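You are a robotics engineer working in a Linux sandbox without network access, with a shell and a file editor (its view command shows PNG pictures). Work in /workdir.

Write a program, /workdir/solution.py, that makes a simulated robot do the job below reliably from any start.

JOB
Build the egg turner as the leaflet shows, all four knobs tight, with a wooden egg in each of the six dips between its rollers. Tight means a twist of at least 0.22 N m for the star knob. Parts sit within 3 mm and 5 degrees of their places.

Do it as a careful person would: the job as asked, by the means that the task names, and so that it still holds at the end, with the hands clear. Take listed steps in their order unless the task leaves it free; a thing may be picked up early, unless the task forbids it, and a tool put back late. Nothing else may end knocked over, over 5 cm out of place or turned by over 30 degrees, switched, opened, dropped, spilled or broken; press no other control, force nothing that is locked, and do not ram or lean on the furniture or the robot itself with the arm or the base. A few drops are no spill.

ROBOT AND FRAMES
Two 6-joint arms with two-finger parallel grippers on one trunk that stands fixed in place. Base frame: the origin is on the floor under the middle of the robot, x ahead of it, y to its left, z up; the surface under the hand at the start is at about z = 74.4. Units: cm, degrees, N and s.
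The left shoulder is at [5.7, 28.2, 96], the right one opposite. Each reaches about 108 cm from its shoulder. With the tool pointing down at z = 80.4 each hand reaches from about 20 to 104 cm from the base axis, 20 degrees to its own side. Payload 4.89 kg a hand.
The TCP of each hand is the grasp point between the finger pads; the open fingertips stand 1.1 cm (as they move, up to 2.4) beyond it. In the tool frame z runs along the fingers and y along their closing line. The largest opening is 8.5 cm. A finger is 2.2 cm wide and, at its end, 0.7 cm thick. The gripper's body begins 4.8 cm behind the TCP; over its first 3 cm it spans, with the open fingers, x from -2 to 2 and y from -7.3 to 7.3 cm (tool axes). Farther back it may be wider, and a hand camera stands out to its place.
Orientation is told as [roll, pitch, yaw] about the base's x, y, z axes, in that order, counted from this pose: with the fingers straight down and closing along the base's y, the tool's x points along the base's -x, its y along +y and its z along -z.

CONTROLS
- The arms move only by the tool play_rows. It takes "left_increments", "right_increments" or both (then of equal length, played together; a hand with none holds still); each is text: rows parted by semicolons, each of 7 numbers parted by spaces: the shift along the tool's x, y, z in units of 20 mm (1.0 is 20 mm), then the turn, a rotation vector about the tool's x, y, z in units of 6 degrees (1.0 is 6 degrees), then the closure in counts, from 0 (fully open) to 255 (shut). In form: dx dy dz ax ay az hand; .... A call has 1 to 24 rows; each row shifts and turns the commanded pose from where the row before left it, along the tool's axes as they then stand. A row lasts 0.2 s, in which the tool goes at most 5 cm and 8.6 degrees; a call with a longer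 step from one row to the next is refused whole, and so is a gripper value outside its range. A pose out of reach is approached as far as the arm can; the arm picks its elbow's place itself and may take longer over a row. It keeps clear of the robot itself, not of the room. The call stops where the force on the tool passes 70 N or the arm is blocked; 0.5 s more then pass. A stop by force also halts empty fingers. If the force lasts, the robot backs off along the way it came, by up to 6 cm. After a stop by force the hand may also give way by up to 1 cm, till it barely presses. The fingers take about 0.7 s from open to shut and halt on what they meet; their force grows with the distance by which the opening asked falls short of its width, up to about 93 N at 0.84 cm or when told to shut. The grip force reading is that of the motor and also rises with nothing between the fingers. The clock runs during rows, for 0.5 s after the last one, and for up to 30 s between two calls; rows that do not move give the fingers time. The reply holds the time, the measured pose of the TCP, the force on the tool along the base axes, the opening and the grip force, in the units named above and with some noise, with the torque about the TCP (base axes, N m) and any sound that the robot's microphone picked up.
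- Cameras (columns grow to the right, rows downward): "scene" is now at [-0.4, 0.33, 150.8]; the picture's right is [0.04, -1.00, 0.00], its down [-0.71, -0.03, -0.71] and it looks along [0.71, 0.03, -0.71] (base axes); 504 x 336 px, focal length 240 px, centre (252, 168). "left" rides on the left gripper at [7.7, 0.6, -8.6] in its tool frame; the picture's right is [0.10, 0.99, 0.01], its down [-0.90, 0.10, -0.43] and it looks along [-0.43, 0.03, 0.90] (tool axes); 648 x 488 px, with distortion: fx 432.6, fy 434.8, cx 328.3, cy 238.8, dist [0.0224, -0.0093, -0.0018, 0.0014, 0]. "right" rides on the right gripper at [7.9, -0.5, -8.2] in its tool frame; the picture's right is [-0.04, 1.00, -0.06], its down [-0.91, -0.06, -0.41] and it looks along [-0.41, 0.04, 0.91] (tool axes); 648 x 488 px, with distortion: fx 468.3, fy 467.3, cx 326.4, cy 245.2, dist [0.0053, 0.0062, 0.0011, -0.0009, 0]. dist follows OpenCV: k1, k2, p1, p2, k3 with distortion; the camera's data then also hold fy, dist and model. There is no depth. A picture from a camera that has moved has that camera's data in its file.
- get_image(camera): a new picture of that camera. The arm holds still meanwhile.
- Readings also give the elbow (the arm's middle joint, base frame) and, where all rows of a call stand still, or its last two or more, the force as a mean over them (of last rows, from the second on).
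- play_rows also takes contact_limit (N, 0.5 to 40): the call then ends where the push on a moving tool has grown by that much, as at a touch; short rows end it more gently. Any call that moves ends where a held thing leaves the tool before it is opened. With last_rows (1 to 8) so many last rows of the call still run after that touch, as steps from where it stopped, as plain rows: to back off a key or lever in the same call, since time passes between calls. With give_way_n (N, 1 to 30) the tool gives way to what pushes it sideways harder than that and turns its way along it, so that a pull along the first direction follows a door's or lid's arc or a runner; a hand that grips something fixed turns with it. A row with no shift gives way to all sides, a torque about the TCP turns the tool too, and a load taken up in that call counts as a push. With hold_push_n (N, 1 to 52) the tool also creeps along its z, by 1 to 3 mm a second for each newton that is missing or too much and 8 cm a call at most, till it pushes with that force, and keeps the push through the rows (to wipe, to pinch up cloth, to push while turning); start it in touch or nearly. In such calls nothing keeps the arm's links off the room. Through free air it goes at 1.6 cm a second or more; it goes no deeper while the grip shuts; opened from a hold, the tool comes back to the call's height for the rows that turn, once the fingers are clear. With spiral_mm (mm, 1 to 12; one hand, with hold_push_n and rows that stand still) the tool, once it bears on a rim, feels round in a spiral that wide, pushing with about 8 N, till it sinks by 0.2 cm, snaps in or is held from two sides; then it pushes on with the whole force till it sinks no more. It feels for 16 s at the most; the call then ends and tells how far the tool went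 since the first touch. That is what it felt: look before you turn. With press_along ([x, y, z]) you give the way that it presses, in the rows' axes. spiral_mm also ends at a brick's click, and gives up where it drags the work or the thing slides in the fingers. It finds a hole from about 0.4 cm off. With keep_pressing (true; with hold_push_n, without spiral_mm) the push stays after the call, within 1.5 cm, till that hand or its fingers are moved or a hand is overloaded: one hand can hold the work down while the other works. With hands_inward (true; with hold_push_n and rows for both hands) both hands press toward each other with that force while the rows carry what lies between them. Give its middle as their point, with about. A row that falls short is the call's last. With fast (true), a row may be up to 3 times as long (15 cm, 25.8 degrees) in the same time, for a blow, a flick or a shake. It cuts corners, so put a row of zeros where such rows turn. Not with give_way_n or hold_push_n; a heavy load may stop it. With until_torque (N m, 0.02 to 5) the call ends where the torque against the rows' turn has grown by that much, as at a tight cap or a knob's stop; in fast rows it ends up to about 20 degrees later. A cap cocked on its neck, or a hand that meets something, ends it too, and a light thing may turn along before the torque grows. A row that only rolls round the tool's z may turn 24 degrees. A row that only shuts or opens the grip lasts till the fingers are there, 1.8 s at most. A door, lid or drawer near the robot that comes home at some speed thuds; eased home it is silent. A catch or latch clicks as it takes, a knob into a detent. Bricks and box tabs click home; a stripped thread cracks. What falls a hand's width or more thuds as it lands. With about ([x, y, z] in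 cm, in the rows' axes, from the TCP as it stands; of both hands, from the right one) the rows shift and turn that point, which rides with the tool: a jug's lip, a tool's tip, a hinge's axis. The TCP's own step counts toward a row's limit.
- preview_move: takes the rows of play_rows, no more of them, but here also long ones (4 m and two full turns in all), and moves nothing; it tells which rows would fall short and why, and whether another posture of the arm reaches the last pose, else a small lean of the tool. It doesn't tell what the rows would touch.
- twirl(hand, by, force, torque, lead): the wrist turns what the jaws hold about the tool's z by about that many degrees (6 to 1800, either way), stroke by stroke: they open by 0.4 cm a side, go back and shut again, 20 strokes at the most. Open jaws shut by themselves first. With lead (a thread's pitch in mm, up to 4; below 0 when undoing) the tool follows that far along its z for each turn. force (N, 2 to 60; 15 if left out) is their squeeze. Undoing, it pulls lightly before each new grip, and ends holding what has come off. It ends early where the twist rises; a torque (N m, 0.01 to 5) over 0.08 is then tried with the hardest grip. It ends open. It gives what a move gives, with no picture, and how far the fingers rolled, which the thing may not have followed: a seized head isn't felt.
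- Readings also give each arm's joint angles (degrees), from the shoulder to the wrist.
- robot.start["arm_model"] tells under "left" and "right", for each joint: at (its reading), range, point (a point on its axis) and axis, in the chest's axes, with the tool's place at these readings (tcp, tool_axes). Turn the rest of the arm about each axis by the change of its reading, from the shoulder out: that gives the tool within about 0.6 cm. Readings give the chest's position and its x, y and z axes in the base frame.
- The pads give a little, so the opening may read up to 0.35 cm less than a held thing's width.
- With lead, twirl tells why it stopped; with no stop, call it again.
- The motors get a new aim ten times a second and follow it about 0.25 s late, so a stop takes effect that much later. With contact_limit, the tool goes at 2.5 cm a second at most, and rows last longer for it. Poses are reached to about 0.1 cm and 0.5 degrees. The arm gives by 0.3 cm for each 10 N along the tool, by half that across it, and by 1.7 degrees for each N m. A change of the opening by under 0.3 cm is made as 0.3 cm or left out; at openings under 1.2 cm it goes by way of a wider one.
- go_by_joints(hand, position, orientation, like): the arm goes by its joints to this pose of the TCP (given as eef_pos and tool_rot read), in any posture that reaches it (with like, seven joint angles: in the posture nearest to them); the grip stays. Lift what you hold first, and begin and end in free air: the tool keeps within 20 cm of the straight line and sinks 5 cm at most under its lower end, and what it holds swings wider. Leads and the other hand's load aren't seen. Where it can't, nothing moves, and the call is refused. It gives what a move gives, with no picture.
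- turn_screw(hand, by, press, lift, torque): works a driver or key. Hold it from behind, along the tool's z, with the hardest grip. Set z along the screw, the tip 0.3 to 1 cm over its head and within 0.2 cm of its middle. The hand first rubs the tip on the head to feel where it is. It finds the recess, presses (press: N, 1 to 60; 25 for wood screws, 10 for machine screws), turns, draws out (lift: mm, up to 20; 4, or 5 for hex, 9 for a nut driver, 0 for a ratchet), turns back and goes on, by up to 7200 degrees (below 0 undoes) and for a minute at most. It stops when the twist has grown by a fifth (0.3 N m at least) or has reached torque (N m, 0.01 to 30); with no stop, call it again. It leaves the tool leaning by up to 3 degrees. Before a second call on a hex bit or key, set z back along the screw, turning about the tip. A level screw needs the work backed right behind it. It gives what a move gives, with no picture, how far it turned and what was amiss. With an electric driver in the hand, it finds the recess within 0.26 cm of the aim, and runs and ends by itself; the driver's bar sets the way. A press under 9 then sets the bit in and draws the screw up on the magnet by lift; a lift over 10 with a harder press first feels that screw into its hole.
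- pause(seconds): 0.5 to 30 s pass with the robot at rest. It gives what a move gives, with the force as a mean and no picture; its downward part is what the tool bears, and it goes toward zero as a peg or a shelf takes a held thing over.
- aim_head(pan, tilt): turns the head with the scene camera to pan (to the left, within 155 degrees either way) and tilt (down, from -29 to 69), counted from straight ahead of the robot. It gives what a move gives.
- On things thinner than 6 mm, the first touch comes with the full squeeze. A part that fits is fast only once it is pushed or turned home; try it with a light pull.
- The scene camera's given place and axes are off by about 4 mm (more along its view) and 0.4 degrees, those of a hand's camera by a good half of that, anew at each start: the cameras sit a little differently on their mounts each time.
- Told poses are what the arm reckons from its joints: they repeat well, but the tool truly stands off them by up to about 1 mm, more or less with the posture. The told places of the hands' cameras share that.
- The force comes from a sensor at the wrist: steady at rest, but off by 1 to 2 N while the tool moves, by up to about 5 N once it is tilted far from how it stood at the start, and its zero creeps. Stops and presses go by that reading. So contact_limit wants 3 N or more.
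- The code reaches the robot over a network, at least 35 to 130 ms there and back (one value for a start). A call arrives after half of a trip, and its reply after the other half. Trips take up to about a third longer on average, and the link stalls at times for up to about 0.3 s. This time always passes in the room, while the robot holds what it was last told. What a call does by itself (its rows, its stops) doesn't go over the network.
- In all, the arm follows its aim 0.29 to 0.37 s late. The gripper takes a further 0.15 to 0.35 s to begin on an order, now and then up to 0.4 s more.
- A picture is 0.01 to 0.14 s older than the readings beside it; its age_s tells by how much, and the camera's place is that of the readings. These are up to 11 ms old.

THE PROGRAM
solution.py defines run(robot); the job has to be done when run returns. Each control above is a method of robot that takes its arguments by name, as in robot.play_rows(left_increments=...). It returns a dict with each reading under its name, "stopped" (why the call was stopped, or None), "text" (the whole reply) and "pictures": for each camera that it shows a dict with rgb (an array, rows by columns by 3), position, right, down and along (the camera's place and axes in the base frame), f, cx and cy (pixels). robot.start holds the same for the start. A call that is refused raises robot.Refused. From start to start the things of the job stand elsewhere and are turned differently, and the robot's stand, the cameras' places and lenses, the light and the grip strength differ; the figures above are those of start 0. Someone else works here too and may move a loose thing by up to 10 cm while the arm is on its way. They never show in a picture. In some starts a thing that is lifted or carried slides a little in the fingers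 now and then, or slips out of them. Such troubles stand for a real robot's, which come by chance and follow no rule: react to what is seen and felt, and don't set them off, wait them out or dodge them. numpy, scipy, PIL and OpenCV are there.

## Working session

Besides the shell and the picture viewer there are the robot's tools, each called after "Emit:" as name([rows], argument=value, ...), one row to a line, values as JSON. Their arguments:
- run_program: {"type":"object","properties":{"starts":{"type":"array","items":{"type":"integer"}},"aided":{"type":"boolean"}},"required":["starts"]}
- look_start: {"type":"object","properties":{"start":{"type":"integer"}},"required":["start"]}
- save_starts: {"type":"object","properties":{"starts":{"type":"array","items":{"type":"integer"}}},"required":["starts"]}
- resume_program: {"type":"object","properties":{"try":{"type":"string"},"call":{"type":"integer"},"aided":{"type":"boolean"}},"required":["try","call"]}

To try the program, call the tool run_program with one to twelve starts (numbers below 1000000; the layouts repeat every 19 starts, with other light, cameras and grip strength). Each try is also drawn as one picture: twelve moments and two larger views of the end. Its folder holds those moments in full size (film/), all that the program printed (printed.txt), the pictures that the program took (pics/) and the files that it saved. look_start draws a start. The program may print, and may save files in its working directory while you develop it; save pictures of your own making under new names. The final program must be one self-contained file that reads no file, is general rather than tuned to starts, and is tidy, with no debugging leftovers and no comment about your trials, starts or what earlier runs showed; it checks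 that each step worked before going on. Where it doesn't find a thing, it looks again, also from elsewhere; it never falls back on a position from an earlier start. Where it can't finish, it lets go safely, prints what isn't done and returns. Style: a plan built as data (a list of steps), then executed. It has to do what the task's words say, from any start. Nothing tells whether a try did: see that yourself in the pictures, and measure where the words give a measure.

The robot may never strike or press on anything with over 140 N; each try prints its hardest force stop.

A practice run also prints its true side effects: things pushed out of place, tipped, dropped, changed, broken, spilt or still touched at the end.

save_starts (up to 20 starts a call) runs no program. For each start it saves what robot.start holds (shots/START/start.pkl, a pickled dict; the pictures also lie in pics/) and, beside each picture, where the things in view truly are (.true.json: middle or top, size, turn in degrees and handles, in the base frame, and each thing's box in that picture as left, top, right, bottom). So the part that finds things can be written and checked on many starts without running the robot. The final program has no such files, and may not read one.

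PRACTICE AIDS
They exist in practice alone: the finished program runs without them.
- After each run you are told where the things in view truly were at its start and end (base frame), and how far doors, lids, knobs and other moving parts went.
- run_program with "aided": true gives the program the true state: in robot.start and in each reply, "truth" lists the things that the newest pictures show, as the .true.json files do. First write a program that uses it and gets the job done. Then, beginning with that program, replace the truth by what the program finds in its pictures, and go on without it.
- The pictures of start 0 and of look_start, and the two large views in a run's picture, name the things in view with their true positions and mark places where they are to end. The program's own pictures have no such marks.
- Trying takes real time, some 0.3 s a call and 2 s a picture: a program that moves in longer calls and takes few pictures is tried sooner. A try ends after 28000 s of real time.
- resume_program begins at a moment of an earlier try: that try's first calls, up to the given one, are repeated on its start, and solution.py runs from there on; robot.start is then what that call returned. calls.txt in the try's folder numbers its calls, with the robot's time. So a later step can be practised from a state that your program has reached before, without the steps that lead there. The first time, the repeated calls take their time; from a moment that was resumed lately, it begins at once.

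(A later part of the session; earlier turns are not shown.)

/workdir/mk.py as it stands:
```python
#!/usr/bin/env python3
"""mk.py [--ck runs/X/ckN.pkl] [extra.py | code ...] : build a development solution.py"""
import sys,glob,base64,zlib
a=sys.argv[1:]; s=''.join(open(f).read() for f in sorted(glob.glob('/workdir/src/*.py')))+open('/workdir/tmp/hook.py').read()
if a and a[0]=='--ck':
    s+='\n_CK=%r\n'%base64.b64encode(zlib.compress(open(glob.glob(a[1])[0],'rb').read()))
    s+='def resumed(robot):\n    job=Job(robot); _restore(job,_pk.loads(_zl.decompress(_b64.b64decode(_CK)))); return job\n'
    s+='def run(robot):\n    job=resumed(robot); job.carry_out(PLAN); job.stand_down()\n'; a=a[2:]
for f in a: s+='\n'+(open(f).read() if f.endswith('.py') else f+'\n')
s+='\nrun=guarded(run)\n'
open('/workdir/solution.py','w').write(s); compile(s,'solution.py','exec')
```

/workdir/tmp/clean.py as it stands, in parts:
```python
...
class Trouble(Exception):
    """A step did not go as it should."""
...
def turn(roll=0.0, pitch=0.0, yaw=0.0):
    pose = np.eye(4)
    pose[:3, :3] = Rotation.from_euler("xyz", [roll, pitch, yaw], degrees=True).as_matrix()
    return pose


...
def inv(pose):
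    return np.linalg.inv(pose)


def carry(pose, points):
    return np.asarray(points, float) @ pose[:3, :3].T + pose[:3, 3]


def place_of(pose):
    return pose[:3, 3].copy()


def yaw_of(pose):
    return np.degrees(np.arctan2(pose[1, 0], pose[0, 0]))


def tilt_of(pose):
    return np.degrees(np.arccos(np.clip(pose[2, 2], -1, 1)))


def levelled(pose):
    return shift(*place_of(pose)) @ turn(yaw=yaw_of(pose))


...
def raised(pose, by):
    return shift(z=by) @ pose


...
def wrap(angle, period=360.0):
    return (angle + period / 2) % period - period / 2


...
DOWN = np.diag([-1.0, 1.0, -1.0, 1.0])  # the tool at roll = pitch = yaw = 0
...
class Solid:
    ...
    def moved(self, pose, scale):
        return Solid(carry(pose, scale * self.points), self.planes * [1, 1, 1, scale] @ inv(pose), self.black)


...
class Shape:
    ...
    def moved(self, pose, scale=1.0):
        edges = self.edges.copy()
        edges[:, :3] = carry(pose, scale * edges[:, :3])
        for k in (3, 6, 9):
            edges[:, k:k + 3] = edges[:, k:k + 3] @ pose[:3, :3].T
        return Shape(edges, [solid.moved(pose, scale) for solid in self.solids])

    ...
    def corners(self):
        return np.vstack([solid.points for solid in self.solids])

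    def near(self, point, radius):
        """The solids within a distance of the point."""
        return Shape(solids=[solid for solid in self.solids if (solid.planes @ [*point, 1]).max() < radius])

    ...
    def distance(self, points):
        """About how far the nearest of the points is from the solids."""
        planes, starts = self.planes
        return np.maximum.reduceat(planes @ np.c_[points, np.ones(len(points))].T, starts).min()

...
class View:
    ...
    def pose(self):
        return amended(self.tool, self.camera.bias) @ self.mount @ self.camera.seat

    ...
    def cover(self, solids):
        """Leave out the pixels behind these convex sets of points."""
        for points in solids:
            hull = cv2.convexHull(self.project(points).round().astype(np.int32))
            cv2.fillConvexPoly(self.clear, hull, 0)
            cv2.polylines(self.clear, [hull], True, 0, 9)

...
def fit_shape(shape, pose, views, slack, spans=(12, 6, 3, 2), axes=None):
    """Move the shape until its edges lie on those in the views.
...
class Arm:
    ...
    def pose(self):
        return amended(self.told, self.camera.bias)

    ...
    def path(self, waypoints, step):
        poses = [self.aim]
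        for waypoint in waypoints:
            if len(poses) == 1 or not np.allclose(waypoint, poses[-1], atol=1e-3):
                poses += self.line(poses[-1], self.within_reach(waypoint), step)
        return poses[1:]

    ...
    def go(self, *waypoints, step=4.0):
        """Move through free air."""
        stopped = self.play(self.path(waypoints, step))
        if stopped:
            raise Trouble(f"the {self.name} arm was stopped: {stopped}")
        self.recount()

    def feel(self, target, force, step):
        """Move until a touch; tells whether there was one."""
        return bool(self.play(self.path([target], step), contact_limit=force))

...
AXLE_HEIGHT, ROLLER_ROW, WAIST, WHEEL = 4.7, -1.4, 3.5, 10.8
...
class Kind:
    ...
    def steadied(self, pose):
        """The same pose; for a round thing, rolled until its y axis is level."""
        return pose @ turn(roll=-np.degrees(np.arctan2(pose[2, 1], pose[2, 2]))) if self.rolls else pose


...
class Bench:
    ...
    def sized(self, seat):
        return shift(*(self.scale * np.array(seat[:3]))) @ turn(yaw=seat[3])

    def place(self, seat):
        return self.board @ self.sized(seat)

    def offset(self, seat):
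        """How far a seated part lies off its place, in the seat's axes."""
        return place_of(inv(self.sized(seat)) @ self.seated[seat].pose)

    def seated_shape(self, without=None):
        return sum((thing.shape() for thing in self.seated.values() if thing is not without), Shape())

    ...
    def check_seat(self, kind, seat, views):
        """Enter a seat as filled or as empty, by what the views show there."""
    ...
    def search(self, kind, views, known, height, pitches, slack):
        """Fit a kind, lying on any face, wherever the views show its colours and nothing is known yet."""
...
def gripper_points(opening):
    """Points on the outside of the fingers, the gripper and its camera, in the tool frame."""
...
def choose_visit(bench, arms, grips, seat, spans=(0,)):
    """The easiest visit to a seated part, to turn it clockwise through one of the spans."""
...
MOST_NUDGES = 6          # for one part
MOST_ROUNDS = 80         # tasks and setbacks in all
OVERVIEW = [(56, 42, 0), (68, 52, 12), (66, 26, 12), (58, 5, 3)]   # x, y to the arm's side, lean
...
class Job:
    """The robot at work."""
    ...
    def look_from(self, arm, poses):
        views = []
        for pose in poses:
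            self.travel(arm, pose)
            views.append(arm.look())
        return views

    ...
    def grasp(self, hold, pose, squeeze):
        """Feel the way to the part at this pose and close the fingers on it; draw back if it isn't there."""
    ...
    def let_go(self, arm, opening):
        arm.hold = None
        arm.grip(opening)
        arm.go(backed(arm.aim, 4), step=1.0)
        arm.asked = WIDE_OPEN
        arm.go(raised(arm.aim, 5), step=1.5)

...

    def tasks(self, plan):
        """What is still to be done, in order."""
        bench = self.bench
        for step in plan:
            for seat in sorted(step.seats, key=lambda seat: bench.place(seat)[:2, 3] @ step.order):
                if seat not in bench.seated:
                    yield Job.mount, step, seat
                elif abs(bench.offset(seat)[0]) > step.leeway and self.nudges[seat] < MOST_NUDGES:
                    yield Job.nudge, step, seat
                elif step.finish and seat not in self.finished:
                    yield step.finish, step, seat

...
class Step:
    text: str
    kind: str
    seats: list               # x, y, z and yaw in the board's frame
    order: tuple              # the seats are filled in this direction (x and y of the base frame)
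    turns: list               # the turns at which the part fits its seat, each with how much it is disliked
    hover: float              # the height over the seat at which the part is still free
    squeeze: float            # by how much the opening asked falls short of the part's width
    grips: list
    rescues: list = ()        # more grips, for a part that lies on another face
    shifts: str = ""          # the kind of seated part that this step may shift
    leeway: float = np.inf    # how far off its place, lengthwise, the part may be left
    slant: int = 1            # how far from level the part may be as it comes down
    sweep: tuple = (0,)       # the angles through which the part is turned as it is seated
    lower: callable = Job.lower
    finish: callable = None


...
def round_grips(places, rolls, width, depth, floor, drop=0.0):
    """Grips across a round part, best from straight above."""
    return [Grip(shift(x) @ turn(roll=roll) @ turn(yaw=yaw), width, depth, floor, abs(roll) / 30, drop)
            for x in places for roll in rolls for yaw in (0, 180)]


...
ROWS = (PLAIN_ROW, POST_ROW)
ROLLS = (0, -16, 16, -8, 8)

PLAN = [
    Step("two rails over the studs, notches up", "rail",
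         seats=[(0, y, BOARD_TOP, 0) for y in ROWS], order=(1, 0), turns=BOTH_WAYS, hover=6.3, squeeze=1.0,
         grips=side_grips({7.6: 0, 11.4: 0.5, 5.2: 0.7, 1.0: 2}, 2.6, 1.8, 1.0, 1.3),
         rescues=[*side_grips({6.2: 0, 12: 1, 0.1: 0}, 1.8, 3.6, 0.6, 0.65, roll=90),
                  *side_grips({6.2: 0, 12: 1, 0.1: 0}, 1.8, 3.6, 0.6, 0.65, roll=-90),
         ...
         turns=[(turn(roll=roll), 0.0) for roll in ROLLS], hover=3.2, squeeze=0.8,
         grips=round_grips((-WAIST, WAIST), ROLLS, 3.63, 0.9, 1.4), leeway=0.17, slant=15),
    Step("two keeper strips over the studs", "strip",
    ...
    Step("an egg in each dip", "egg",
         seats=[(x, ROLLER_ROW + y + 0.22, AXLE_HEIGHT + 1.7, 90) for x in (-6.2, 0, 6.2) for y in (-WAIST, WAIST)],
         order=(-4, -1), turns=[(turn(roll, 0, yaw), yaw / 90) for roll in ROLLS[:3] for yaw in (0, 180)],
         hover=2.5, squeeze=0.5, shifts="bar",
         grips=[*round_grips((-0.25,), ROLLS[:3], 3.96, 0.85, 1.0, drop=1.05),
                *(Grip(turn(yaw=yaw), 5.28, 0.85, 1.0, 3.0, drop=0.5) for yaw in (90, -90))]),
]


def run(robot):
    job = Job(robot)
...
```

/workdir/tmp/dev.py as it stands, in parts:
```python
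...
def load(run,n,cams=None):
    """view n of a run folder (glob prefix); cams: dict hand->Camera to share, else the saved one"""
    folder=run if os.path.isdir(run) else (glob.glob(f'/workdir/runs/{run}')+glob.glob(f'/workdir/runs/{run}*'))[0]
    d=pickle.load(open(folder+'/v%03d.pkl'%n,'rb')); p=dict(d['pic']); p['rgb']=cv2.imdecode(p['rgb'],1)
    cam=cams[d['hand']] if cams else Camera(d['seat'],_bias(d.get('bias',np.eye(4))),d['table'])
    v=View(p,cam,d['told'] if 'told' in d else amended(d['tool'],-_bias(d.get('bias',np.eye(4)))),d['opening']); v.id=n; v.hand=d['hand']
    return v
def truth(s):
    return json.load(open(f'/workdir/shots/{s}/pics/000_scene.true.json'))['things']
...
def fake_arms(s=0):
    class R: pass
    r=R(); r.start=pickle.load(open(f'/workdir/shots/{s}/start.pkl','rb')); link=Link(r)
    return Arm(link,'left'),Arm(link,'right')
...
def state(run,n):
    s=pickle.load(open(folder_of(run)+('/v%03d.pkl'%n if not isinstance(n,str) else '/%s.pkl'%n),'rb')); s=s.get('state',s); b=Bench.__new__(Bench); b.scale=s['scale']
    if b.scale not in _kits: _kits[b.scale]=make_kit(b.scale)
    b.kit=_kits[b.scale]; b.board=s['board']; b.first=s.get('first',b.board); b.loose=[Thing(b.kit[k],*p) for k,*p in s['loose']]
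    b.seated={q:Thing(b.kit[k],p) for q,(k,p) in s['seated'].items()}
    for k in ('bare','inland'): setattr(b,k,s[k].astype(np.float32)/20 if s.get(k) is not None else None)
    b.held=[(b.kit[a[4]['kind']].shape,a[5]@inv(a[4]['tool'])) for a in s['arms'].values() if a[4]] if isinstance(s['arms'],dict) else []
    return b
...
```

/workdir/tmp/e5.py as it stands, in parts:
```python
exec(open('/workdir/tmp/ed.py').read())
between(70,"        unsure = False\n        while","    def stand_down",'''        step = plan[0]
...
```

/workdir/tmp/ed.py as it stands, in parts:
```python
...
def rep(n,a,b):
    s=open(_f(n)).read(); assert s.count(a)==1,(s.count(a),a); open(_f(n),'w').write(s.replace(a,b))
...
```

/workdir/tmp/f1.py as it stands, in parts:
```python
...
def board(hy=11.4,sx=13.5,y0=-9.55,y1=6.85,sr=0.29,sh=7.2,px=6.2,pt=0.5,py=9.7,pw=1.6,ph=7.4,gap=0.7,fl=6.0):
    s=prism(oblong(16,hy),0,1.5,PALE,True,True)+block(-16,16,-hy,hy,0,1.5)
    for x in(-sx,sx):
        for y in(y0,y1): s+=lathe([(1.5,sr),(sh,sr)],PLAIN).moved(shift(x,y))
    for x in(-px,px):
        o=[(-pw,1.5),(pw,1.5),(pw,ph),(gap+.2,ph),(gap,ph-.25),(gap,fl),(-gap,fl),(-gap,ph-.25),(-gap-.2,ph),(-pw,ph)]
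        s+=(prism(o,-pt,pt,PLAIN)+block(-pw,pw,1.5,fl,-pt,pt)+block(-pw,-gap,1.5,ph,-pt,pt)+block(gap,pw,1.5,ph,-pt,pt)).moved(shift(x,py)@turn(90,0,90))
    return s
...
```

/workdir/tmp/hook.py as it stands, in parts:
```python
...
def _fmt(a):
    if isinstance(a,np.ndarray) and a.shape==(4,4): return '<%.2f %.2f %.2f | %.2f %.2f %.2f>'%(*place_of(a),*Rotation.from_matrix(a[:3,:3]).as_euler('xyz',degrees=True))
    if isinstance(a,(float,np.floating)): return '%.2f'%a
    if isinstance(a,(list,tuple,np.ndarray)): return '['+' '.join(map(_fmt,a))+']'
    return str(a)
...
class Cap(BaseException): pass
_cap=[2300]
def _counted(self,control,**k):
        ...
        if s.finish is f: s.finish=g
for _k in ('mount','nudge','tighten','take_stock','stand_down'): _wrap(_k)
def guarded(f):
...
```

```bash
cd /workdir && cat > tmp/e2.py <<'E'
exec(open('/workdir/tmp/dev.py').read())
def note(*a): pass
R=[]
for run in sorted(glob.glob('runs/040_*')):
    N=len(glob.glob(run+'/v*.pkl'))-1
    ck=sorted(glob.glob(run+'/ck*.pkl'),key=lambda s:int(re.findall(r'\d+',s)[-1]))[-1]
    b=state(run[5:],os.path.basename(ck)[:-4])
    T=[t for t in truth(int(run[-3:])) if t['name']=='white wooden egg']
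    L=open(run+'/printed.txt').read().split('\n')
    first={}
    for l in L:
        m=re.search(r'v(\d+) +seat egg \[(\S+) (\S+)\] True',l)
        if m: first.setdefault((float(m[2]),float(m[3])),int(m[1]))
    V={}
    for n in range(min(first.values()),N+1):
        v=load(run,n); s=state(run[5:],n)
        for sh,p in s.held: v.cover([carry(p,sh.corners())])
        V[n]=v
    for seat,t in b.seated.items():
        if t.kind.name!='egg': continue
        n0=first[round(seat[0],2),round(seat[1],2)]
        views=[v for n,v in V.items() if n>=n0]
        around=(b.kit['board'].shape+b.seated_shape(t)).near(place_of(t.pose),9)
        fits=[]
        for yaw in (0,180):
            st=t.pose@turn(yaw=yaw)
            for k in range(2):
                f=fit_shape(t.kind.shape+around.moved(inv(st)),b.board@st,views,(1,1,1,0,30,30),(8,4,2)); st=t.kind.steadied(inv(b.board)@f.pose)
            fits.append((f.support,f.count,st))
        s,c,st=max(fits,key=lambda x:x[0]); r=inv(b.sized(seat))@st
        S=pickle.load(open(run+'/v%03d.pkl'%(n0-1),'rb'))['state']
        name,a=[(k,a) for k,a in S['arms'].items() if a[4]][0]; h=a[4]; o=h['origin']
        tt=min(T,key=lambda t:np.hypot(*(np.array(t['centre'][:2])-o[:2,3])))
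        d=np.hypot(*(np.array(tt['centre'][:2])-o[:2,3]))
        e=wrap(tt['yaw']+90-yaw_of(o),180); way=abs(wrap(tt['yaw']+90-yaw_of(o)))>90
        heldpose=inv(S['board']@b.sized(seat))@a[5]@inv(h['tool'])
        R.append((e,wrap(yaw_of(r),180),d))
        print(run[-3:],seat[:2],n0,name[0],'d%.1f'%d,'err %.1f'%e,way,'pitch %.1f'%np.degrees(np.arcsin(o[2,0])),'final %.1f'%wrap(yaw_of(r),180),'hold',_fmt(h['tool']@DOWN)[-22:],'goal',_fmt(heldpose)[-22:])
R=np.array(R); R=R[R[:,2]<.5]; print(R.std(0),np.corrcoef(R[:,:2].T))
E
python3 tmp/e2.py | sed 's/0000000000000[0-9]*//; s/9999999999999[0-9]*//' | cut -c1-140
```

```text
152 (-6.2, 2.32) 148 l d0.0 err -0.3 False pitch 3.6 final -0.6 hold 1.40 | 0.00 0.00 0.00> goal .47 | 0.05 -0.28 0.14>
152 (0, 2.32) 154 l d0.1 err -0.3 False pitch 1.4 final -1.6 hold 1.40 | 0.00 0.00 0.00> goal 52 | -0.35 -0.08 0.14>
152 (6.2, 2.32) 160 r d0.1 err 0.1 False pitch 4.3 final 1.4 hold 1.40 | 0.00 0.00 0.00> goal 2 | -0.34 -0.05 -0.11>
152 (-6.2, -4.680000000000001) 166 l d0.1 err 0.4 False pitch 4.8 final 0.3 hold 1.40 | 0.00 0.00 0.00> goal .48 | 0.05 0.12 -0.17>
152 (0, -4.680000000000001) 172 l d0.1 err -0.2 False pitch 3.8 final -1.6 hold 1.40 | 0.00 0.00 0.00> goal .45 | 0.15 -0.18 0.26>
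152 (6.2, -4.680000000000001) 178 r d0.1 err -0.1 False pitch 2.0 final 1.6 hold 40 | 0.00 0.00 180.00> goal 45 | 0.26 -0.05 -0.10>
154 (6.2, -4.680000000000001) 118 l d0.2 err 0.3 False pitch 3.4 final 1.8 hold 37 | 0.00 0.00 180.00> goal .63 | 0.02 0.29 -0.10>
154 (0, -4.680000000000001) 124 l d0.1 err 0.5 False pitch 4.4 final 3.0 hold 6 | 0.00 -6.00 180.00> goal .64 | -0.18 0.09 0.09>
154 (-6.2, -4.680000000000001) 130 r d0.1 err 0.2 False pitch 3.2 final -4.2 hold 4 | -0.00 12.00 -0.00> goal 9 | -0.22 -0.23 -0.22>
154 (6.2, 2.32) 136 l d0.2 err 0.4 False pitch 1.1 final 0.4 hold 46 | 0.00 0.00 180.00> goal 2.65 | 0.12 0.09 0.05>
154 (0, 2.32) 142 l d0.1 err -0.4 False pitch 6.0 final 3.1 hold 37 | 0.00 0.00 180.00> goal .61 | 0.02 0.19 -0.01>
154 (-6.2, 2.32) 148 l d0.2 err 0.1 False pitch 4.2 final -4.9 hold 1.36 | 0.00 0.00 0.00> goal .68 | 0.22 0.09 -0.04>
155 (6.2, -4.680000000000001) 125 l d0.1 err -0.1 False pitch 4.2 final -3.8 hold 35 | 0.00 0.00 180.00> goal 68 | 0.02 -0.12 -0.10>
155 (0, -4.680000000000001) 131 l d0.1 err 0.3 False pitch 4.7 final 1.4 hold 4 | 0.00 -6.00 180.00> goal .66 | 0.22 -0.02 0.09>
155 (-6.2, -4.680000000000001) 137 l d0.1 err 0.2 False pitch 3.3 final 3.9 hold .33 | 0.00 12.00 0.00> goal .68 | 0.22 -0.12 0.09>
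155 (6.2, 2.32) 143 l d0.1 err -0.1 False pitch 2.1 final -4.9 hold 35 | 0.00 0.00 180.00> goal 9 | -0.18 -0.02 -0.28>
155 (0, 2.32) 149 l d0.1 err -0.2 False pitch 5.1 final 2.1 hold 44 | 0.00 0.00 180.00> goal 8 | -0.18 -0.22 -0.02>
155 (-6.2, 2.32) 155 l d0.1 err 0.1 False pitch 2.9 final 6.6 hold 35 | 0.00 0.00 180.00> goal 0 | -0.28 -0.22 -0.13>
158 (-6.2, 2.32) 134 l d0.1 err 4.5 False pitch -0.9 final 2.2 hold 1.36 | 0.00 0.00 0.00> goal 7 | -0.17 -0.16 -0.01>
158 (0, 2.32) 140 l d0.1 err 0.0 False pitch 3.4 final -0.0 hold .37 | -0.00 0.00 0.00> goal .61 | -0.17 0.14 0.03>
158 (6.2, 2.32) 146 r d0.0 err 0.0 False pitch 4.4 final 0.1 hold 36 | -0.00 0.00 -0.00> goal 66 | 0.02 -0.06 -0.03>
158 (-6.2, -4.680000000000001) 152 l d0.2 err 0.0 False pitch 2.4 final 1.3 hold 1.36 | 0.00 0.00 0.00> goal 62 | -0.17 0.14 -0.19>
158 (0, -4.680000000000001) 158 r d0.0 err -0.1 False pitch 4.4 final -0.1 hold 36 | 0.00 0.00 180.00> goal .64 | 0.12 0.24 -0.11>
158 (6.2, -4.680000000000001) 164 r d0.0 err -0.3 False pitch 4.4 final 3.1 hold 36 | 0.00 0.00 180.00> goal 0 | -0.18 -0.16 -0.17>
159 (6.2, -4.680000000000001) 172 l d0.2 err 1.3 False pitch 11.7 final 2.0 hold  | 0.00 -12.00 180.00> goal 40 | -0.10 -0.10 0.10>
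159 (0, -4.680000000000001) 178 l d0.1 err -0.4 False pitch 3.0 final -3.2 hold 41 | 0.00 0.00 180.00> goal 40 | -0.00 0.10 -0.07>
159 (-6.2, -4.680000000000001) 184 r d0.1 err -0.1 False pitch 1.9 final 1.6 hold 41 | 0.00 0.00 180.00> goal 42 | -0.06 -0.05 0.11>
159 (6.2, 2.32) 190 l d0.1 err -0.1 False pitch 5.3 final -0.9 hold 41 | 0.00 0.00 180.00> goal 2.40 | 0.20 0.10 0.20>
159 (0, 2.32) 196 l d0.1 err -0.2 False pitch 2.7 final -1.7 hold 1.41 | 0.00 0.00 0.00> goal 45 | 0.10 -0.00 -0.19>
159 (-6.2, 2.32) 202 r d0.1 err -0.0 False pitch 1.8 final 1.3 hold 41 | 0.00 0.00 180.00> goal 2.39 | 0.04 0.05 0.31>
160 (-6.2, 2.32) 112 l d0.1 err -0.2 False pitch 4.3 final -2.7 hold 1.37 | 0.00 0.00 0.00> goal .60 | 0.18 0.28 -0.06>
160 (0, 2.32) 118 l d0.1 err 0.2 False pitch 3.5 final 0.2 hold 1.37 | 0.00 0.00 0.00> goal .64 | 0.38 -0.22 0.34>
160 (6.2, 2.32) 124 r d0.1 err -0.1 False pitch 4.1 final -0.8 hold 37 | 0.00 0.00 180.00> goal 9 | -0.05 -0.04 -0.12>
160 (-6.2, -4.680000000000001) 130 l d0.0 err 0.7 False pitch 2.4 final -4.1 hold 1.37 | 0.00 0.00 0.00> goal 57 | -0.02 0.18 -0.31>
160 (0, -4.680000000000001) 136 l d0.0 err -0.2 False pitch 2.4 final -3.6 hold 1.37 | 0.00 0.00 0.00> goal 2 | -0.02 -0.02 -0.16>
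160 (6.2, -4.680000000000001) 142 l d0.1 err 0.0 False pitch 2.4 final 0.6 hold 38 | 0.00 0.00 180.00> goal .65 | 0.18 -0.02 0.03>
164 (-6.2, 2.32) 146 l d0.1 err -0.0 False pitch 3.3 final -1.8 hold 1.41 | 0.00 0.00 0.00> goal 38 | -0.29 0.03 -0.13>
164 (0, 2.32) 152 l d0.0 err 0.4 False pitch 4.4 final -2.1 hold 9 | 0.00 12.00 180.00> goal 8 | -0.09 -0.07 -0.06>
164 (6.2, 2.32) 158 r d0.1 err -0.4 False pitch 4.5 final -1.8 hold .40 | 0.00 -6.00 0.00> goal 35 | -0.36 -0.25 0.20>
164 (-6.2, -4.680000000000001) 164 l d0.0 err 0.3 False pitch 5.0 final 0.7 hold 1.41 | 0.00 0.00 0.00> goal 33 | -0.29 0.23 -0.25>
164 (0, -4.680000000000001) 170 r d0.1 err 0.3 False pitch 5.4 final 4.1 hold 1.41 | 0.00 0.00 0.00> goal .43 | 0.14 -0.05 0.09>
164 (6.2, -4.680000000000001) 176 r d0.1 err 0.5 False pitch 5.5 final -2.8 hold 1.41 | 0.00 0.00 0.00> goal .48 | 0.14 -0.05 0.33>
166 (6.2, -4.680000000000001) 121 l d0.2 err -0.1 False pitch 3.3 final 1.2 hold 42 | 0.00 0.00 180.00> goal 32 | -0.03 -0.25 0.17>
166 (0, -4.680000000000001) 127 l d0.1 err -0.0 False pitch 2.3 final -1.5 hold 42 | 0.00 0.00 180.00> goal 0 | -0.03 -0.15 -0.23>
166 (-6.2, -4.680000000000001) 133 r d0.1 err -0.1 False pitch 4.1 final 1.6 hold 5 | 0.00 -6.00 180.00> goal .40 | 0.07 -0.12 0.21>
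166 (6.2, 2.32) 139 l d0.1 err -0.4 False pitch 2.8 final -3.6 hold 1.42 | 0.00 0.00 0.00> goal 2.28 | 0.17 0.05 0.24>
166 (0, 2.32) 145 r d0.1 err -0.5 False pitch 4.8 final -1.4 hold 42 | 0.00 0.00 180.00> goal 2.34 | 0.07 0.08 0.38>
166 (-6.2, 2.32) 151 l d0.2 err -0.1 False pitch 3.0 final 4.7 hold 42 | 0.00 0.00 180.00> goal 31 | 0.07 -0.05 -0.07>
167 (-6.2, 2.32) 118 l d0.0 err -0.3 False pitch 5.1 final -1.7 hold 47 | 0.00 -12.00 0.00> goal 39 | 0.22 -0.07 -0.25>
167 (0, 2.32) 124 r d0.2 err -1.3 False pitch 3.8 final -1.9 hold 54 | 0.00 -24.00 0.00> goal 2.43 | 0.06 0.20 0.13>
167 (6.2, 2.32) 130 r d0.0 err 1.2 False pitch 4.2 final 0.1 hold 52 | 0.00 -18.00 0.00> goal .44 | -0.22 0.10 0.02>
167 (-6.2, -4.680000000000001) 136 l d0.1 err -0.5 False pitch 5.8 final -2.1 hold 41 | 0.00 0.00 180.00> goal 39 | 0.02 -0.07 -0.07>
167 (0, -4.680000000000001) 142 l d0.1 err -1.6 False pitch 2.4 final -1.3 hold 1.41 | 0.00 0.00 0.00> goal .37 | 0.02 0.03 -0.01>
167 (6.2, -4.680000000000001) 148 r d0.1 err -0.5 False pitch 5.0 final -2.7 hold 1.41 | 0.00 0.00 0.00> goal .41 | 0.16 -0.10 0.14>
168 (-6.2, 2.32) 124 l d0.0 err 0.1 False pitch 3.4 final -4.4 hold 1.39 | 0.00 0.00 0.00> goal 41 | -0.14 0.06 -0.20>
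168 (0, 2.32) 130 l d0.2 err -0.2 False pitch 2.4 final 0.2 hold 1.39 | 0.00 0.00 0.00> goal 4 | -0.04 -0.14 -0.06>
168 (6.2, 2.32) 136 r d0.0 err 0.1 False pitch 2.6 final -3.0 hold 59 | 0.00 0.00 180.00> goal .45 | 0.25 0.09 -0.27>
168 (-6.2, -4.680000000000001) 142 l d0.1 err 0.1 False pitch 4.5 final -5.8 hold 1.39 | 0.00 0.00 0.00> goal 45 | -0.04 0.16 -0.34>
168 (0, -4.680000000000001) 148 l d0.1 err 0.1 False pitch 3.8 final 0.0 hold 1.39 | 0.00 0.00 0.00> goal 2.45 | 0.06 0.06 0.24>
168 (6.2, -4.680000000000001) 154 l d0.1 err 0.5 False pitch 2.0 final -0.9 hold 40 | 0.00 0.00 180.00> goal .43 | 0.16 0.26 -0.18>
169 (-6.2, 2.32) 109 l d0.1 err 0.2 False pitch 4.4 final -0.9 hold 1.37 | 0.00 0.00 0.00> goal .61 | -0.21 0.16 0.06>
169 (0, 2.32) 115 l d0.1 err 0.0 False pitch 2.8 final -0.9 hold 1.37 | 0.00 0.00 0.00> goal .54 | 0.19 0.06 -0.04>
169 (6.2, 2.32) 121 r d0.1 err -0.2 False pitch 4.3 final -2.7 hold 1.37 | 0.00 0.00 0.00> goal .65 | -0.01 0.07 0.00>
169 (-6.2, -4.680000000000001) 127 l d0.1 err 0.1 False pitch 2.4 final -2.5 hold .45 | 0.00 0.00 -0.00> goal 67 | -0.01 -0.04 0.03>
169 (0, -4.680000000000001) 133 l d0.2 err 0.4 False pitch 2.3 final -1.0 hold 37 | -0.00 0.00 -0.00> goal 68 | -0.01 -0.04 0.14>
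169 (6.2, -4.680000000000001) 139 l d0.1 err 0.3 False pitch 4.5 final -0.4 hold 1.37 | 0.00 0.00 0.00> goal 61 | -0.01 -0.14 0.03>
170 (-6.2, 2.32) 109 l d0.0 err 0.3 False pitch 4.7 final -0.1 hold 42 | 0.00 0.00 180.00> goal 28 | 0.17 -0.01 -0.11>
170 (0, 2.32) 115 l d0.1 err -0.2 False pitch 3.1 final -1.5 hold 1.42 | 0.00 0.00 0.00> goal 37 | 0.27 -0.11 -0.03>
170 (6.2, 2.32) 121 r d0.2 err 0.4 False pitch 2.1 final 1.7 hold .45 | 0.00 -6.00 0.00> goal 26 | -0.17 0.06 -0.14>
170 (-6.2, -4.680000000000001) 143 l d0.0 err 0.4 False pitch 2.6 final -4.9 hold 43 | 0.00 0.00 180.00> goal .37 | 0.07 -0.01 0.13>
170 (0, -4.680000000000001) 149 l d0.0 err -1.3 False pitch 0.8 final -6.4 hold 1.42 | 0.00 0.00 0.00> goal 9 | -0.03 -0.01 -0.20>
170 (6.2, -4.680000000000001) 155 r d0.3 err 1.2 False pitch 14.3 final 0.3 hold 45 | -0.00 6.00 -0.00> goal .29 | 0.03 -0.14 0.09>
[0.695 2.561 0.056] [[1.   0.25]
 [0.25 1.  ]]
```

```bash
cd /workdir && cat > tmp/e3.py <<'E'
exec(open('/workdir/tmp/dev.py').read())
def note(*a): pass
R=[]
for run in sorted(glob.glob('runs/04[0]_*')+glob.glob('runs/038_*')):
    N=len(glob.glob(run+'/v*.pkl'))-1
    ck=sorted(glob.glob(run+'/ck*.pkl'),key=lambda s:int(re.findall(r'\d+',s)[-1]))[-1]
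    b=state(run[5:],os.path.basename(ck)[:-4])
    L=open(run+'/printed.txt').read().split('\n')
    first={}
    for l in L:
        m=re.search(r'v(\d+) +seat egg \[(\S+) (\S+)\] True',l)
        if m: first.setdefault((float(m[2]),float(m[3])),int(m[1]))
    V={}
    for n in range(min(first.values())-6,N+1):
        v=load(run,n); s=state(run[5:],n)
        for sh,p in s.held: v.cover([carry(p,sh.corners())])
        V[n]=v
    ro={}
    for seat,t in b.seated.items():
        if t.kind.name!='roller': continue
        around=(b.kit['board'].shape+b.seated_shape(t)).near(place_of(t.pose),18)
        f=fit_shape(t.kind.shape+around.moved(inv(t.pose)),b.board@t.pose,list(V.values()),(1,1,.02,0,0,1),(8,4,2))
        ro[seat[0]]=(b.offset(seat)[0],place_of(inv(b.place(seat))@f.pose)[0])
    xs=sorted(ro); E={}
    for seat,t in b.seated.items():
        if t.kind.name!='egg': continue
        n0=first[round(seat[0],2),round(seat[1],2)]
        views=[v for n,v in V.items() if n>=n0]
        around=(b.kit['board'].shape+b.seated_shape(t)).near(place_of(t.pose),9)
        st=b.sized(seat)
        for k in range(2):
            f=fit_shape(t.kind.shape+around.moved(inv(st)),b.board@st,views,(1,1,1,0,30,30),(8,4,2)); st=t.kind.steadied(inv(b.board)@f.pose)
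        r=inv(b.sized(seat))@st; y=wrap(yaw_of(r),180)
        i=int(round(seat[0]/6.2))+1; E.setdefault(i,[]).append(y)
        R.append((y,ro[xs[i+1]][0]-ro[xs[i]][0],ro[xs[i+1]][1]-ro[xs[i]][1]))
    print(run[-3:],_fmt([ro[x][0] for x in xs]),_fmt([ro[x][1] for x in xs]),'d',_fmt(np.diff([ro[x][0] for x in xs])),[[round(v) for v in E[i]] for i in range(3)])
R=np.array(R); print(R.std(0),np.corrcoef(R.T)); k=np.polyfit(R[:,1],R[:,0],1); print(k,(R[:,0]-np.polyval(k,R[:,1])).std())
E
python3 tmp/e3.py
```

```text
116 [-0.04 0.12 0.00 -0.03] [-0.03 0.15 0.02 -0.02] d [0.16 -0.12 -0.03] [[1, 0], [1, 2], [-2, 0]]
117 [-0.08 -0.03 0.05 -0.03] [-0.03 0.01 0.08 0.01] d [0.04 0.08 -0.07] [[2, 1], [0, -2], [0, 1]]
118 [0.02 0.14 0.08 0.06] [-0.03 0.15 0.07 0.06] d [0.12 -0.06 -0.02] [[-1, -2], [2, 1], [2, -1]]
119 [0.15 0.10 0.14 0.07] [0.15 0.12 0.19 0.04] d [-0.05 0.05 -0.07] [[0, -3], [-1, 2], [5, -3]]
127 [0.05 0.15 0.08 0.08] [0.03 0.13 0.07 0.03] d [0.09 -0.06 -0.01] [[-5, -5], [2, -1], [5, -1]]
128 [0.08 0.01 0.04 -0.04] [0.04 -0.02 0.00 -0.08] d [-0.07 0.03 -0.08] [[0, 2], [0, -2], [-1, 0]]
129 [0.08 0.04 0.15 -0.14] [-0.00 -0.03 0.09 -0.20] d [-0.04 0.11 -0.29] [[-2, -1], [-2, -5], [5, 1]]
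134 [0.04 0.00 0.10 0.11] [0.07 0.03 0.13 0.14] d [-0.04 0.10 0.01] [[-3, 0], [-3, 1], [-1, 1]]
140 [-0.01 0.01 -0.00 0.07] [-0.03 -0.02 -0.03 0.03] d [0.02 -0.01 0.07] [[-1, -1], [-3, 2], [1, -2]]
142 [0.02 -0.00 0.08 0.07] [-0.01 -0.02 0.03 0.00] d [-0.02 0.08 -0.00] [[-1, -2], [0, 1], [1, 2]]
143 [0.05 0.04 0.08 0.06] [0.05 0.03 0.09 0.06] d [-0.01 0.04 -0.02] [[-1, 3], [-4, 0], [1, 4]]
144 [0.10 0.04 0.10 0.05] [0.05 0.05 0.07 0.01] d [-0.06 0.05 -0.05] [[0, -3], [0, -2], [2, 1]]
152 [0.04 -0.05 -0.01 -0.12] [0.03 -0.06 -0.02 -0.18] d [-0.09 0.04 -0.12] [[-1, 0], [-2, -2], [1, 2]]
154 [-0.10 0.03 0.00 -0.07] [-0.09 0.03 0.01 -0.06] d [0.14 -0.03 -0.07] [[-4, -5], [3, 3], [2, 0]]
155 [0.07 -0.05 -0.14 0.06] [0.08 -0.06 -0.15 0.04] d [-0.12 -0.09 0.20] [[5, 7], [1, 2], [-4, -5]]
158 [0.10 0.06 0.09 0.03] [0.08 -0.02 0.03 -0.05] d [-0.05 0.04 -0.06] [[2, 1], [0, 0], [0, 3]]
159 [-0.09 -0.14 -0.01 0.01] [-0.03 -0.09 0.06 0.09] d [-0.05 0.14 0.01] [[2, 1], [-3, -2], [2, -1]]
160 [0.04 0.03 0.03 0.04] [0.02 0.04 0.01 0.01] d [-0.01 -0.00 0.01] [[-3, -4], [0, -4], [-1, 1]]
164 [0.10 0.08 0.03 0.13] [0.11 0.10 0.01 0.13] d [-0.02 -0.04 0.09] [[-2, 1], [-2, 4], [-2, -3]]
166 [0.09 -0.12 -0.07 0.07] [0.10 -0.11 -0.08 0.04] d [-0.21 0.05 0.14] [[2, 5], [-1, -1], [1, -4]]
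167 [-0.15 -0.12 -0.00 0.12] [-0.22 -0.19 -0.11 0.04] d [0.03 0.11 0.12] [[-2, -2], [-2, -1], [0, -3]]
168 [-0.05 0.16 0.00 0.05] [-0.02 0.19 0.04 0.07] d [0.21 -0.16 0.05] [[-4, -6], [0, 0], [-3, -1]]
169 [0.07 0.05 0.05 0.09] [0.05 0.02 0.04 0.07] d [-0.03 0.00 0.04] [[-1, -2], [-1, -1], [-3, 0]]
170 [0.03 0.07 0.09 -0.00] [-0.04 0.04 0.06 -0.08] d [0.04 0.02 -0.09] [[0, -5], [-1, -6], [2, 0]]
[2.392 0.089 0.095] [[ 1.    -0.566 -0.589]
 [-0.566  1.     0.969]
 [-0.589  0.969  1.   ]]
[-15.218  -0.402] 1.9725560988508324
```

```bash
cd /workdir && for d in runs/038_* runs/040_*; do echo -n "$(basename $d): "; grep -E " nudge [a-z]+ \[" $d/printed.txt | awk '{printf "%s%s%s ", substr($4,1,1),$5,$9}'; echo " rounds $(grep -c CHECKPOINT $d/printed.txt)"; done
```

```text
038_start116: r[9.30[0.24  rounds 25
038_start117: r[9.30[-0.23 r[3.10[-0.18 r[-3.10[-0.29  rounds 27
038_start118: r[-9.30[0.19  rounds 27
038_start119:  rounds 24
038_start127: r[3.10[0.18 r[9.30[0.18  rounds 26
038_start128:  rounds 26
038_start129: r[-3.10[0.19 r[-9.30[0.20 r[3.10[0.22 r[9.30[0.21 r[-9.30[0.34 r[-3.10[0.38 r[3.10[0.40 r[9.30[0.42 r[3.10[-0.31 r[-9.30[0.19  rounds 39
038_start134: r[-3.10[0.17  rounds 25
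038_start140: r[9.30[0.26 r[3.10[0.29 r[-3.10[0.28 r[-9.30[0.29  rounds 30
038_start142:  rounds 24
038_start143:  rounds 24
038_start144: r[9.30[0.19  rounds 25
040_start152: r[-9.30[0.25 r[-3.10[0.23 r[3.10[0.22 r[9.30[0.24 r[-9.30[0.34 r[-3.10[0.36 r[3.10[0.30 r[9.30[0.34  rounds 34
040_start154: r[-9.30[-0.18 r[3.10[-0.18 r[-3.10[-0.18  rounds 27
040_start155: r[9.30[-0.18  rounds 27
040_start158: r[-3.10[0.18 r[-3.10[-0.19  rounds 28
040_start159: r[3.10[-0.19 r[9.30[-0.17  rounds 29
040_start160:  rounds 24
040_start164:  rounds 26
040_start166: r[9.30[0.18 r[9.30[-0.18  rounds 26
040_start167: r[-3.10[0.22 r[-9.30[0.21 r[9.30[-0.24  rounds 27
040_start168: r[-9.30[0.18 r[3.10[0.21 r[9.30[0.22  rounds 27
040_start169:  rounds 24
040_start170:  rounds 26
```

```bash
cd /workdir && cp -r src tmp/src_v8 && cat tmp/ed.py && python3 - <<'E'
exec(open('tmp/ed.py').read())
rep('70','''    def tasks(self, plan):''','''    def straighten(self, step, seat):
        """Look at an egg from close by; if it has come to rest askew, turn it with the fingertips."""
        bench = self.bench
        bench.seated[seat].pose = levelled(bench.seated[seat].pose)
        visit = choose_visit(bench, self.arms, step.grips, seat)
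        hold, arm = visit.hold, visit.hold.arm
        bench.check_seat(hold.kind, seat, self.look_from(arm, [raised(visit.tools[0], 6)]))
        if seat not in bench.seated:
            raise Trouble("an egg is not in its dip")
        egg = levelled(bench.board @ bench.seated[seat].pose)
        skew = wrap(yaw_of(egg) - yaw_of(bench.place(seat)), 180)
        note("skew", seat[:2], arm.name, skew, hold.tool @ DOWN, visit.cost)
        if abs(skew) < ASKEW or self.nudges[seat] >= MOST_TWISTS:
            self.finished.add(seat)
            return
        self.nudges[seat] += 1
        arm.asked = visit.opening
        arm.go(raised(egg @ hold.tool, 3), step=0.8)
        self.grasp(hold, egg, step.squeeze)
        arm.feel(egg @ hold.tool @ turn(yaw=skew), 15, step=0.1)
        self.let_go(arm, visit.opening)

    def tasks(self, plan):''')
rep('70','''MOST_ROUNDS = 80         # tasks and setbacks in all''','''MOST_TWISTS = 3          # for one egg
ASKEW = 2.7              # the angle to the rollers from which on an egg is turned
MOST_ROUNDS = 100        # tasks and setbacks in all''')
rep('80','''leeway=0.17, slant=15''','''leeway=0.15, slant=15''')
rep('80','''ROLLS = (0, -16, 16, -8, 8)
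''','''ROLLS = (0, -16, 16, -8, 8)
DIPS = [(x, ROLLER_ROW + y + 0.22, AXLE_HEIGHT + 1.7, 90) for x in (-6.2, 0, 6.2) for y in (-WAIST, WAIST)]
''')
rep('80','''         seats=[(x, ROLLER_ROW + y + 0.22, AXLE_HEIGHT + 1.7, 90) for x in (-6.2, 0, 6.2) for y in (-WAIST, WAIST)],
         order=(-4, -1), turns=''','''         seats=DIPS, order=(-4, -1), turns=''')
rep('80','''drop=0.5) for yaw in (90, -90))]),
''','''drop=0.5) for yaw in (90, -90))]),
    Step("the eggs straight along the rollers", "egg",
         seats=DIPS, order=(-1, -4), squeeze=0.4, grips=round_grips((-0.25,), (0,), 3.96, -0.2, -0.2),
         finish=Job.straighten),
''')
rep('80','''    turns: list               # the turns at which the part fits its seat, each with how much it is disliked
    hover: float              # the height over the seat at which the part is still free
    squeeze: float            # by how much the opening asked falls short of the part's width
    grips: list
''','''    squeeze: float            # by how much the opening asked falls short of the part's width
    grips: list
    turns: list = ()          # the turns at which the part fits its seat, each with how much it is disliked
    hover: float = 0.0        # the height over the seat at which the part is still free
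''')
E
sed -i "s/for _k in ('mount','nudge','tighten',/for _k in ('mount','nudge','tighten','straighten',/" tmp/hook.py; sed -i 's/_cap=\[2300\]/_cap=[2500]/' tmp/hook.py; ./fin.py tmp/clean.py
cat > tmp/e4.py <<'E'
exec(open('/workdir/tmp/dev.py').read())
def note(*a): pass
for run in sorted(glob.glob('runs/040_*')+glob.glob('runs/038_*')):
    ck=sorted(glob.glob(run+'/ck*.pkl'),key=lambda s:int(re.findall(r'\d+',s)[-1]))[-1]
    b=state(run[5:],os.path.basename(ck)[:-4]); arms=fake_arms(0)[::-1]; st=PLAN[-1]; o=[]
    for seat in sorted(st.seats,key=lambda s:b.place(s)[:2,3]@st.order):
        b.seated[seat].pose=levelled(b.seated[seat].pose)
        v=choose_visit(b,arms,st.grips,seat)
        room=v.around.distance(carry(v.tools[0],gripper_points(v.opening)))
        o.append('%s %2.0f/%3.0f c%.1f r%.2f g%.1f|'%(v.hold.arm.name[0],tilt_of(v.tools[0]@DOWN),yaw_of(v.tools[0]@DOWN),v.cost,room,v.opening-v.hold.width))
    print(run[-3:],*o)
E
python3 tmp/e4.py
```

```text
import glob
def _f(n): return glob.glob(f'/workdir/src/{n}*.py')[0]
def rep(n,a,b):
    s=open(_f(n)).read(); assert s.count(a)==1,(s.count(a),a); open(_f(n),'w').write(s.replace(a,b))
def between(n,a,b,new):
    s=open(_f(n)).read(); i=s.index(a); j=s.index(b,i) if b else len(s); open(_f(n),'w').write(s[:i]+new+s[j:])
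unused self in grasp
unused self in let_go
unused self in check_hold
unused self in lower
unused self in start_thread
unused self in idle_torques
unused self in turn_knob
1916 lines
116 l  0/  5 c1.1 r0.26 g1.2| l  6/  7 c0.6 r0.32 g1.2| l  6/  9 c1.0 r0.29 g1.2| l  6/  9 c0.7 r0.30 g1.2| l 12/  8 c1.1 r0.31 g1.2| l  6/  9 c0.8 r0.35 g1.2|
117 l  6/  7 c0.8 r0.30 g1.2| l  6/  8 c0.6 r0.34 g1.2| l  6/  8 c0.8 r0.33 g1.2| l  6/  6 c0.7 r0.32 g1.2| r 12/  9 c1.2 r0.28 g1.2| r  0/ 10 c0.8 r0.30 g1.2|
118 l  6/ -2 c0.9 r0.28 g1.2| l  6/ -0 c0.8 r0.26 g1.2| l  6/  4 c0.7 r0.32 g1.2| l  6/  2 c0.5 r0.35 g1.2| l  0/  3 c0.8 r0.30 g1.2| l  6/  2 c0.7 r0.30 g1.2|
119 l  0/  1 c1.0 r0.27 g1.2| l  6/ -1 c1.0 r0.25 g1.2| l  6/  0 c1.3 r0.24 g1.2| l  6/  4 c0.8 r0.29 g1.2| r  0/  8 c1.4 r0.22 g1.2| r  0/  1 c1.0 r0.25 g1.2|
127 l  6/ -9 c0.9 r0.32 g1.2| l  0/ -8 c1.2 r0.21 g1.2| l  0/ -1 c0.9 r0.29 g1.2| l  6/ -4 c0.7 r0.30 g1.2| r  6/  3 c1.2 r0.25 g1.2| r  6/ -3 c1.2 r0.24 g1.2|
128 l  0/  5 c0.9 r0.27 g1.2| l  6/  6 c0.8 r0.26 g1.2| l  6/  8 c0.9 r0.30 g1.2| l  6/  5 c1.0 r0.24 g1.2| r  6/  8 c0.9 r0.30 g1.2| r  0/ 11 c1.1 r0.23 g1.2|
129 l  6/  4 c0.9 r0.32 g1.2| l  6/  3 c1.4 r0.23 g1.2| l 12/  3 c1.3 r0.26 g1.2| l  6/ -1 c1.7 r0.17 g1.2| r 18/ 10 c2.2 r0.16 g1.2| r  6/  8 c1.4 r0.23 g1.2|
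134 l  0/-12 c1.2 r0.24 g1.2| l  6/ -8 c0.9 r0.25 g1.2| l  6/ -8 c0.9 r0.29 g1.2| l  6/ -8 c0.8 r0.28 g1.2| r  0/ -6 c1.0 r0.28 g1.2| r  6/ -3 c1.3 r0.21 g1.2|
140 l  0/  1 c1.5 r0.20 g1.2| l  6/ -5 c1.0 r0.25 g1.2| l  6/ -4 c0.9 r0.30 g1.2| l  0/  0 c0.9 r0.28 g1.2| r  0/ -1 c1.1 r0.26 g1.2| r  0/ -1 c0.8 r0.29 g1.2|
142 l  6/  1 c0.7 r0.31 g1.2| l  6/  1 c0.6 r0.30 g1.2| l  6/  2 c0.7 r0.36 g1.2| l  6/  3 c0.7 r0.29 g1.2| l  6/  2 c0.8 r0.30 g1.2| l  6/  5 c1.2 r0.23 g1.2|
143 l  6/  0 c0.8 r0.33 g1.2| l  6/  1 c0.8 r0.27 g1.2| l  0/ -3 c1.0 r0.28 g1.2| l  6/  1 c0.9 r0.27 g1.2| r  6/  3 c1.3 r0.24 g1.2| r  6/  6 c1.3 r0.23 g1.2|
144 l  6/  3 c0.7 r0.31 g1.2| l  6/  1 c0.9 r0.25 g1.2| l  6/  4 c0.8 r0.31 g1.2| l  6/  2 c0.8 r0.28 g1.2| r  0/  8 c1.1 r0.26 g1.2| r  6/  7 c0.9 r0.27 g1.2|
152 l  6/ -6 c0.7 r0.31 g1.2| l  6/ -5 c1.0 r0.24 g1.2| l  6/ -7 c0.9 r0.29 g1.2| l  6/ -6 c0.8 r0.28 g1.2| r  0/ -4 c0.8 r0.30 g1.2| r  6/ -3 c1.2 r0.22 g1.2|
154 l  6/  8 c0.8 r0.41 g1.2| l  6/  9 c0.9 r0.29 g1.2| l  6/  9 c0.9 r0.31 g1.2| l  6/  9 c0.9 r0.28 g1.2| l 12/  4 c1.4 r0.25 g1.2| l  6/  3 c1.4 r0.23 g1.2|
155 l  6/  3 c1.0 r0.28 g1.2| l  6/  2 c1.3 r0.22 g1.2| l  6/ 10 c1.0 r0.28 g1.2| l  6/  8 c1.0 r0.27 g1.2| r 12/ 12 c1.7 r0.20 g1.2| r  0/ 16 c1.3 r0.23 g1.2|
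158 l  0/ -2 c0.8 r0.30 g1.2| l  6/ -5 c0.6 r0.30 g1.2| l  6/ -4 c0.8 r0.31 g1.2| l  6/ -4 c0.7 r0.29 g1.2| r  6/ -3 c0.8 r0.30 g1.2| r  6/  1 c1.2 r0.22 g1.2|
159 l  0/ -0 c1.2 r0.25 g1.2| l  0/ -4 c1.0 r0.26 g1.2| l  0/ -5 c1.5 r0.21 g1.2| l  6/ -3 c0.9 r0.29 g1.2| r  0/  1 c1.4 r0.23 g1.2| r  0/  1 c1.1 r0.24 g1.2|
160 l  6/ -6 c0.8 r0.31 g1.2| l  6/ -7 c1.0 r0.23 g1.2| l  6/ -2 c0.7 r0.33 g1.2| l  6/ -5 c0.8 r0.26 g1.2| l  6/ -2 c0.8 r0.31 g1.2| l  6/  0 c0.9 r0.26 g1.2|
164 l  6/ -1 c1.1 r0.26 g1.2| l  6/  2 c1.0 r0.25 g1.2| l  6/  1 c0.9 r0.30 g1.2| l  0/  6 c1.4 r0.21 g1.2| r  6/  1 c0.9 r0.31 g1.2| r  0/  1 c1.2 r0.23 g1.2|
166 l  0/  8 c0.9 r0.27 g1.2| l  6/  4 c1.0 r0.24 g1.2| l  6/  6 c0.9 r0.27 g1.2| l  6/  7 c0.7 r0.30 g1.2| r  0/ 10 c1.2 r0.25 g1.2| r  0/ 14 c1.3 r0.20 g1.2|
167 l  6/  2 c1.0 r0.28 g1.2| l  6/  2 c0.7 r0.32 g1.2| l 12/  4 c1.1 r0.30 g1.2| l  0/  3 c1.2 r0.24 g1.2| r 18/  6 c1.3 r0.29 g1.2| r  6/  3 c1.2 r0.25 g1.2|
168 l  6/ -9 c1.3 r0.23 g1.2| l  6/-10 c1.4 r0.18 g1.2| l  0/ -2 c0.9 r0.29 g1.2| l  6/ -3 c0.7 r0.30 g1.2| r  6/ -5 c0.9 r0.31 g1.2| r  6/ -3 c0.8 r0.29 g1.2|
169 l  6/ -6 c0.8 r0.29 g1.2| l  6/ -7 c0.9 r0.26 g1.2| l  6/ -5 c0.8 r0.32 g1.2| l  6/ -6 c0.7 r0.30 g1.2| r  6/ -6 c0.9 r0.29 g1.2| r  6/ -3 c0.7 r0.30 g1.2|
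170 l  6/  4 c0.8 r0.31 g1.2| l  0/ -0 c1.1 r0.23 g1.2| l  0/  4 c0.9 r0.30 g1.2| l  6/ -2 c1.5 r0.19 g1.2| r  6/  8 c1.1 r0.28 g1.2| r  0/  6 c1.1 r0.26 g1.2|
```

```bash
cd /workdir && ./mk.py
```

```text
(no output)
```

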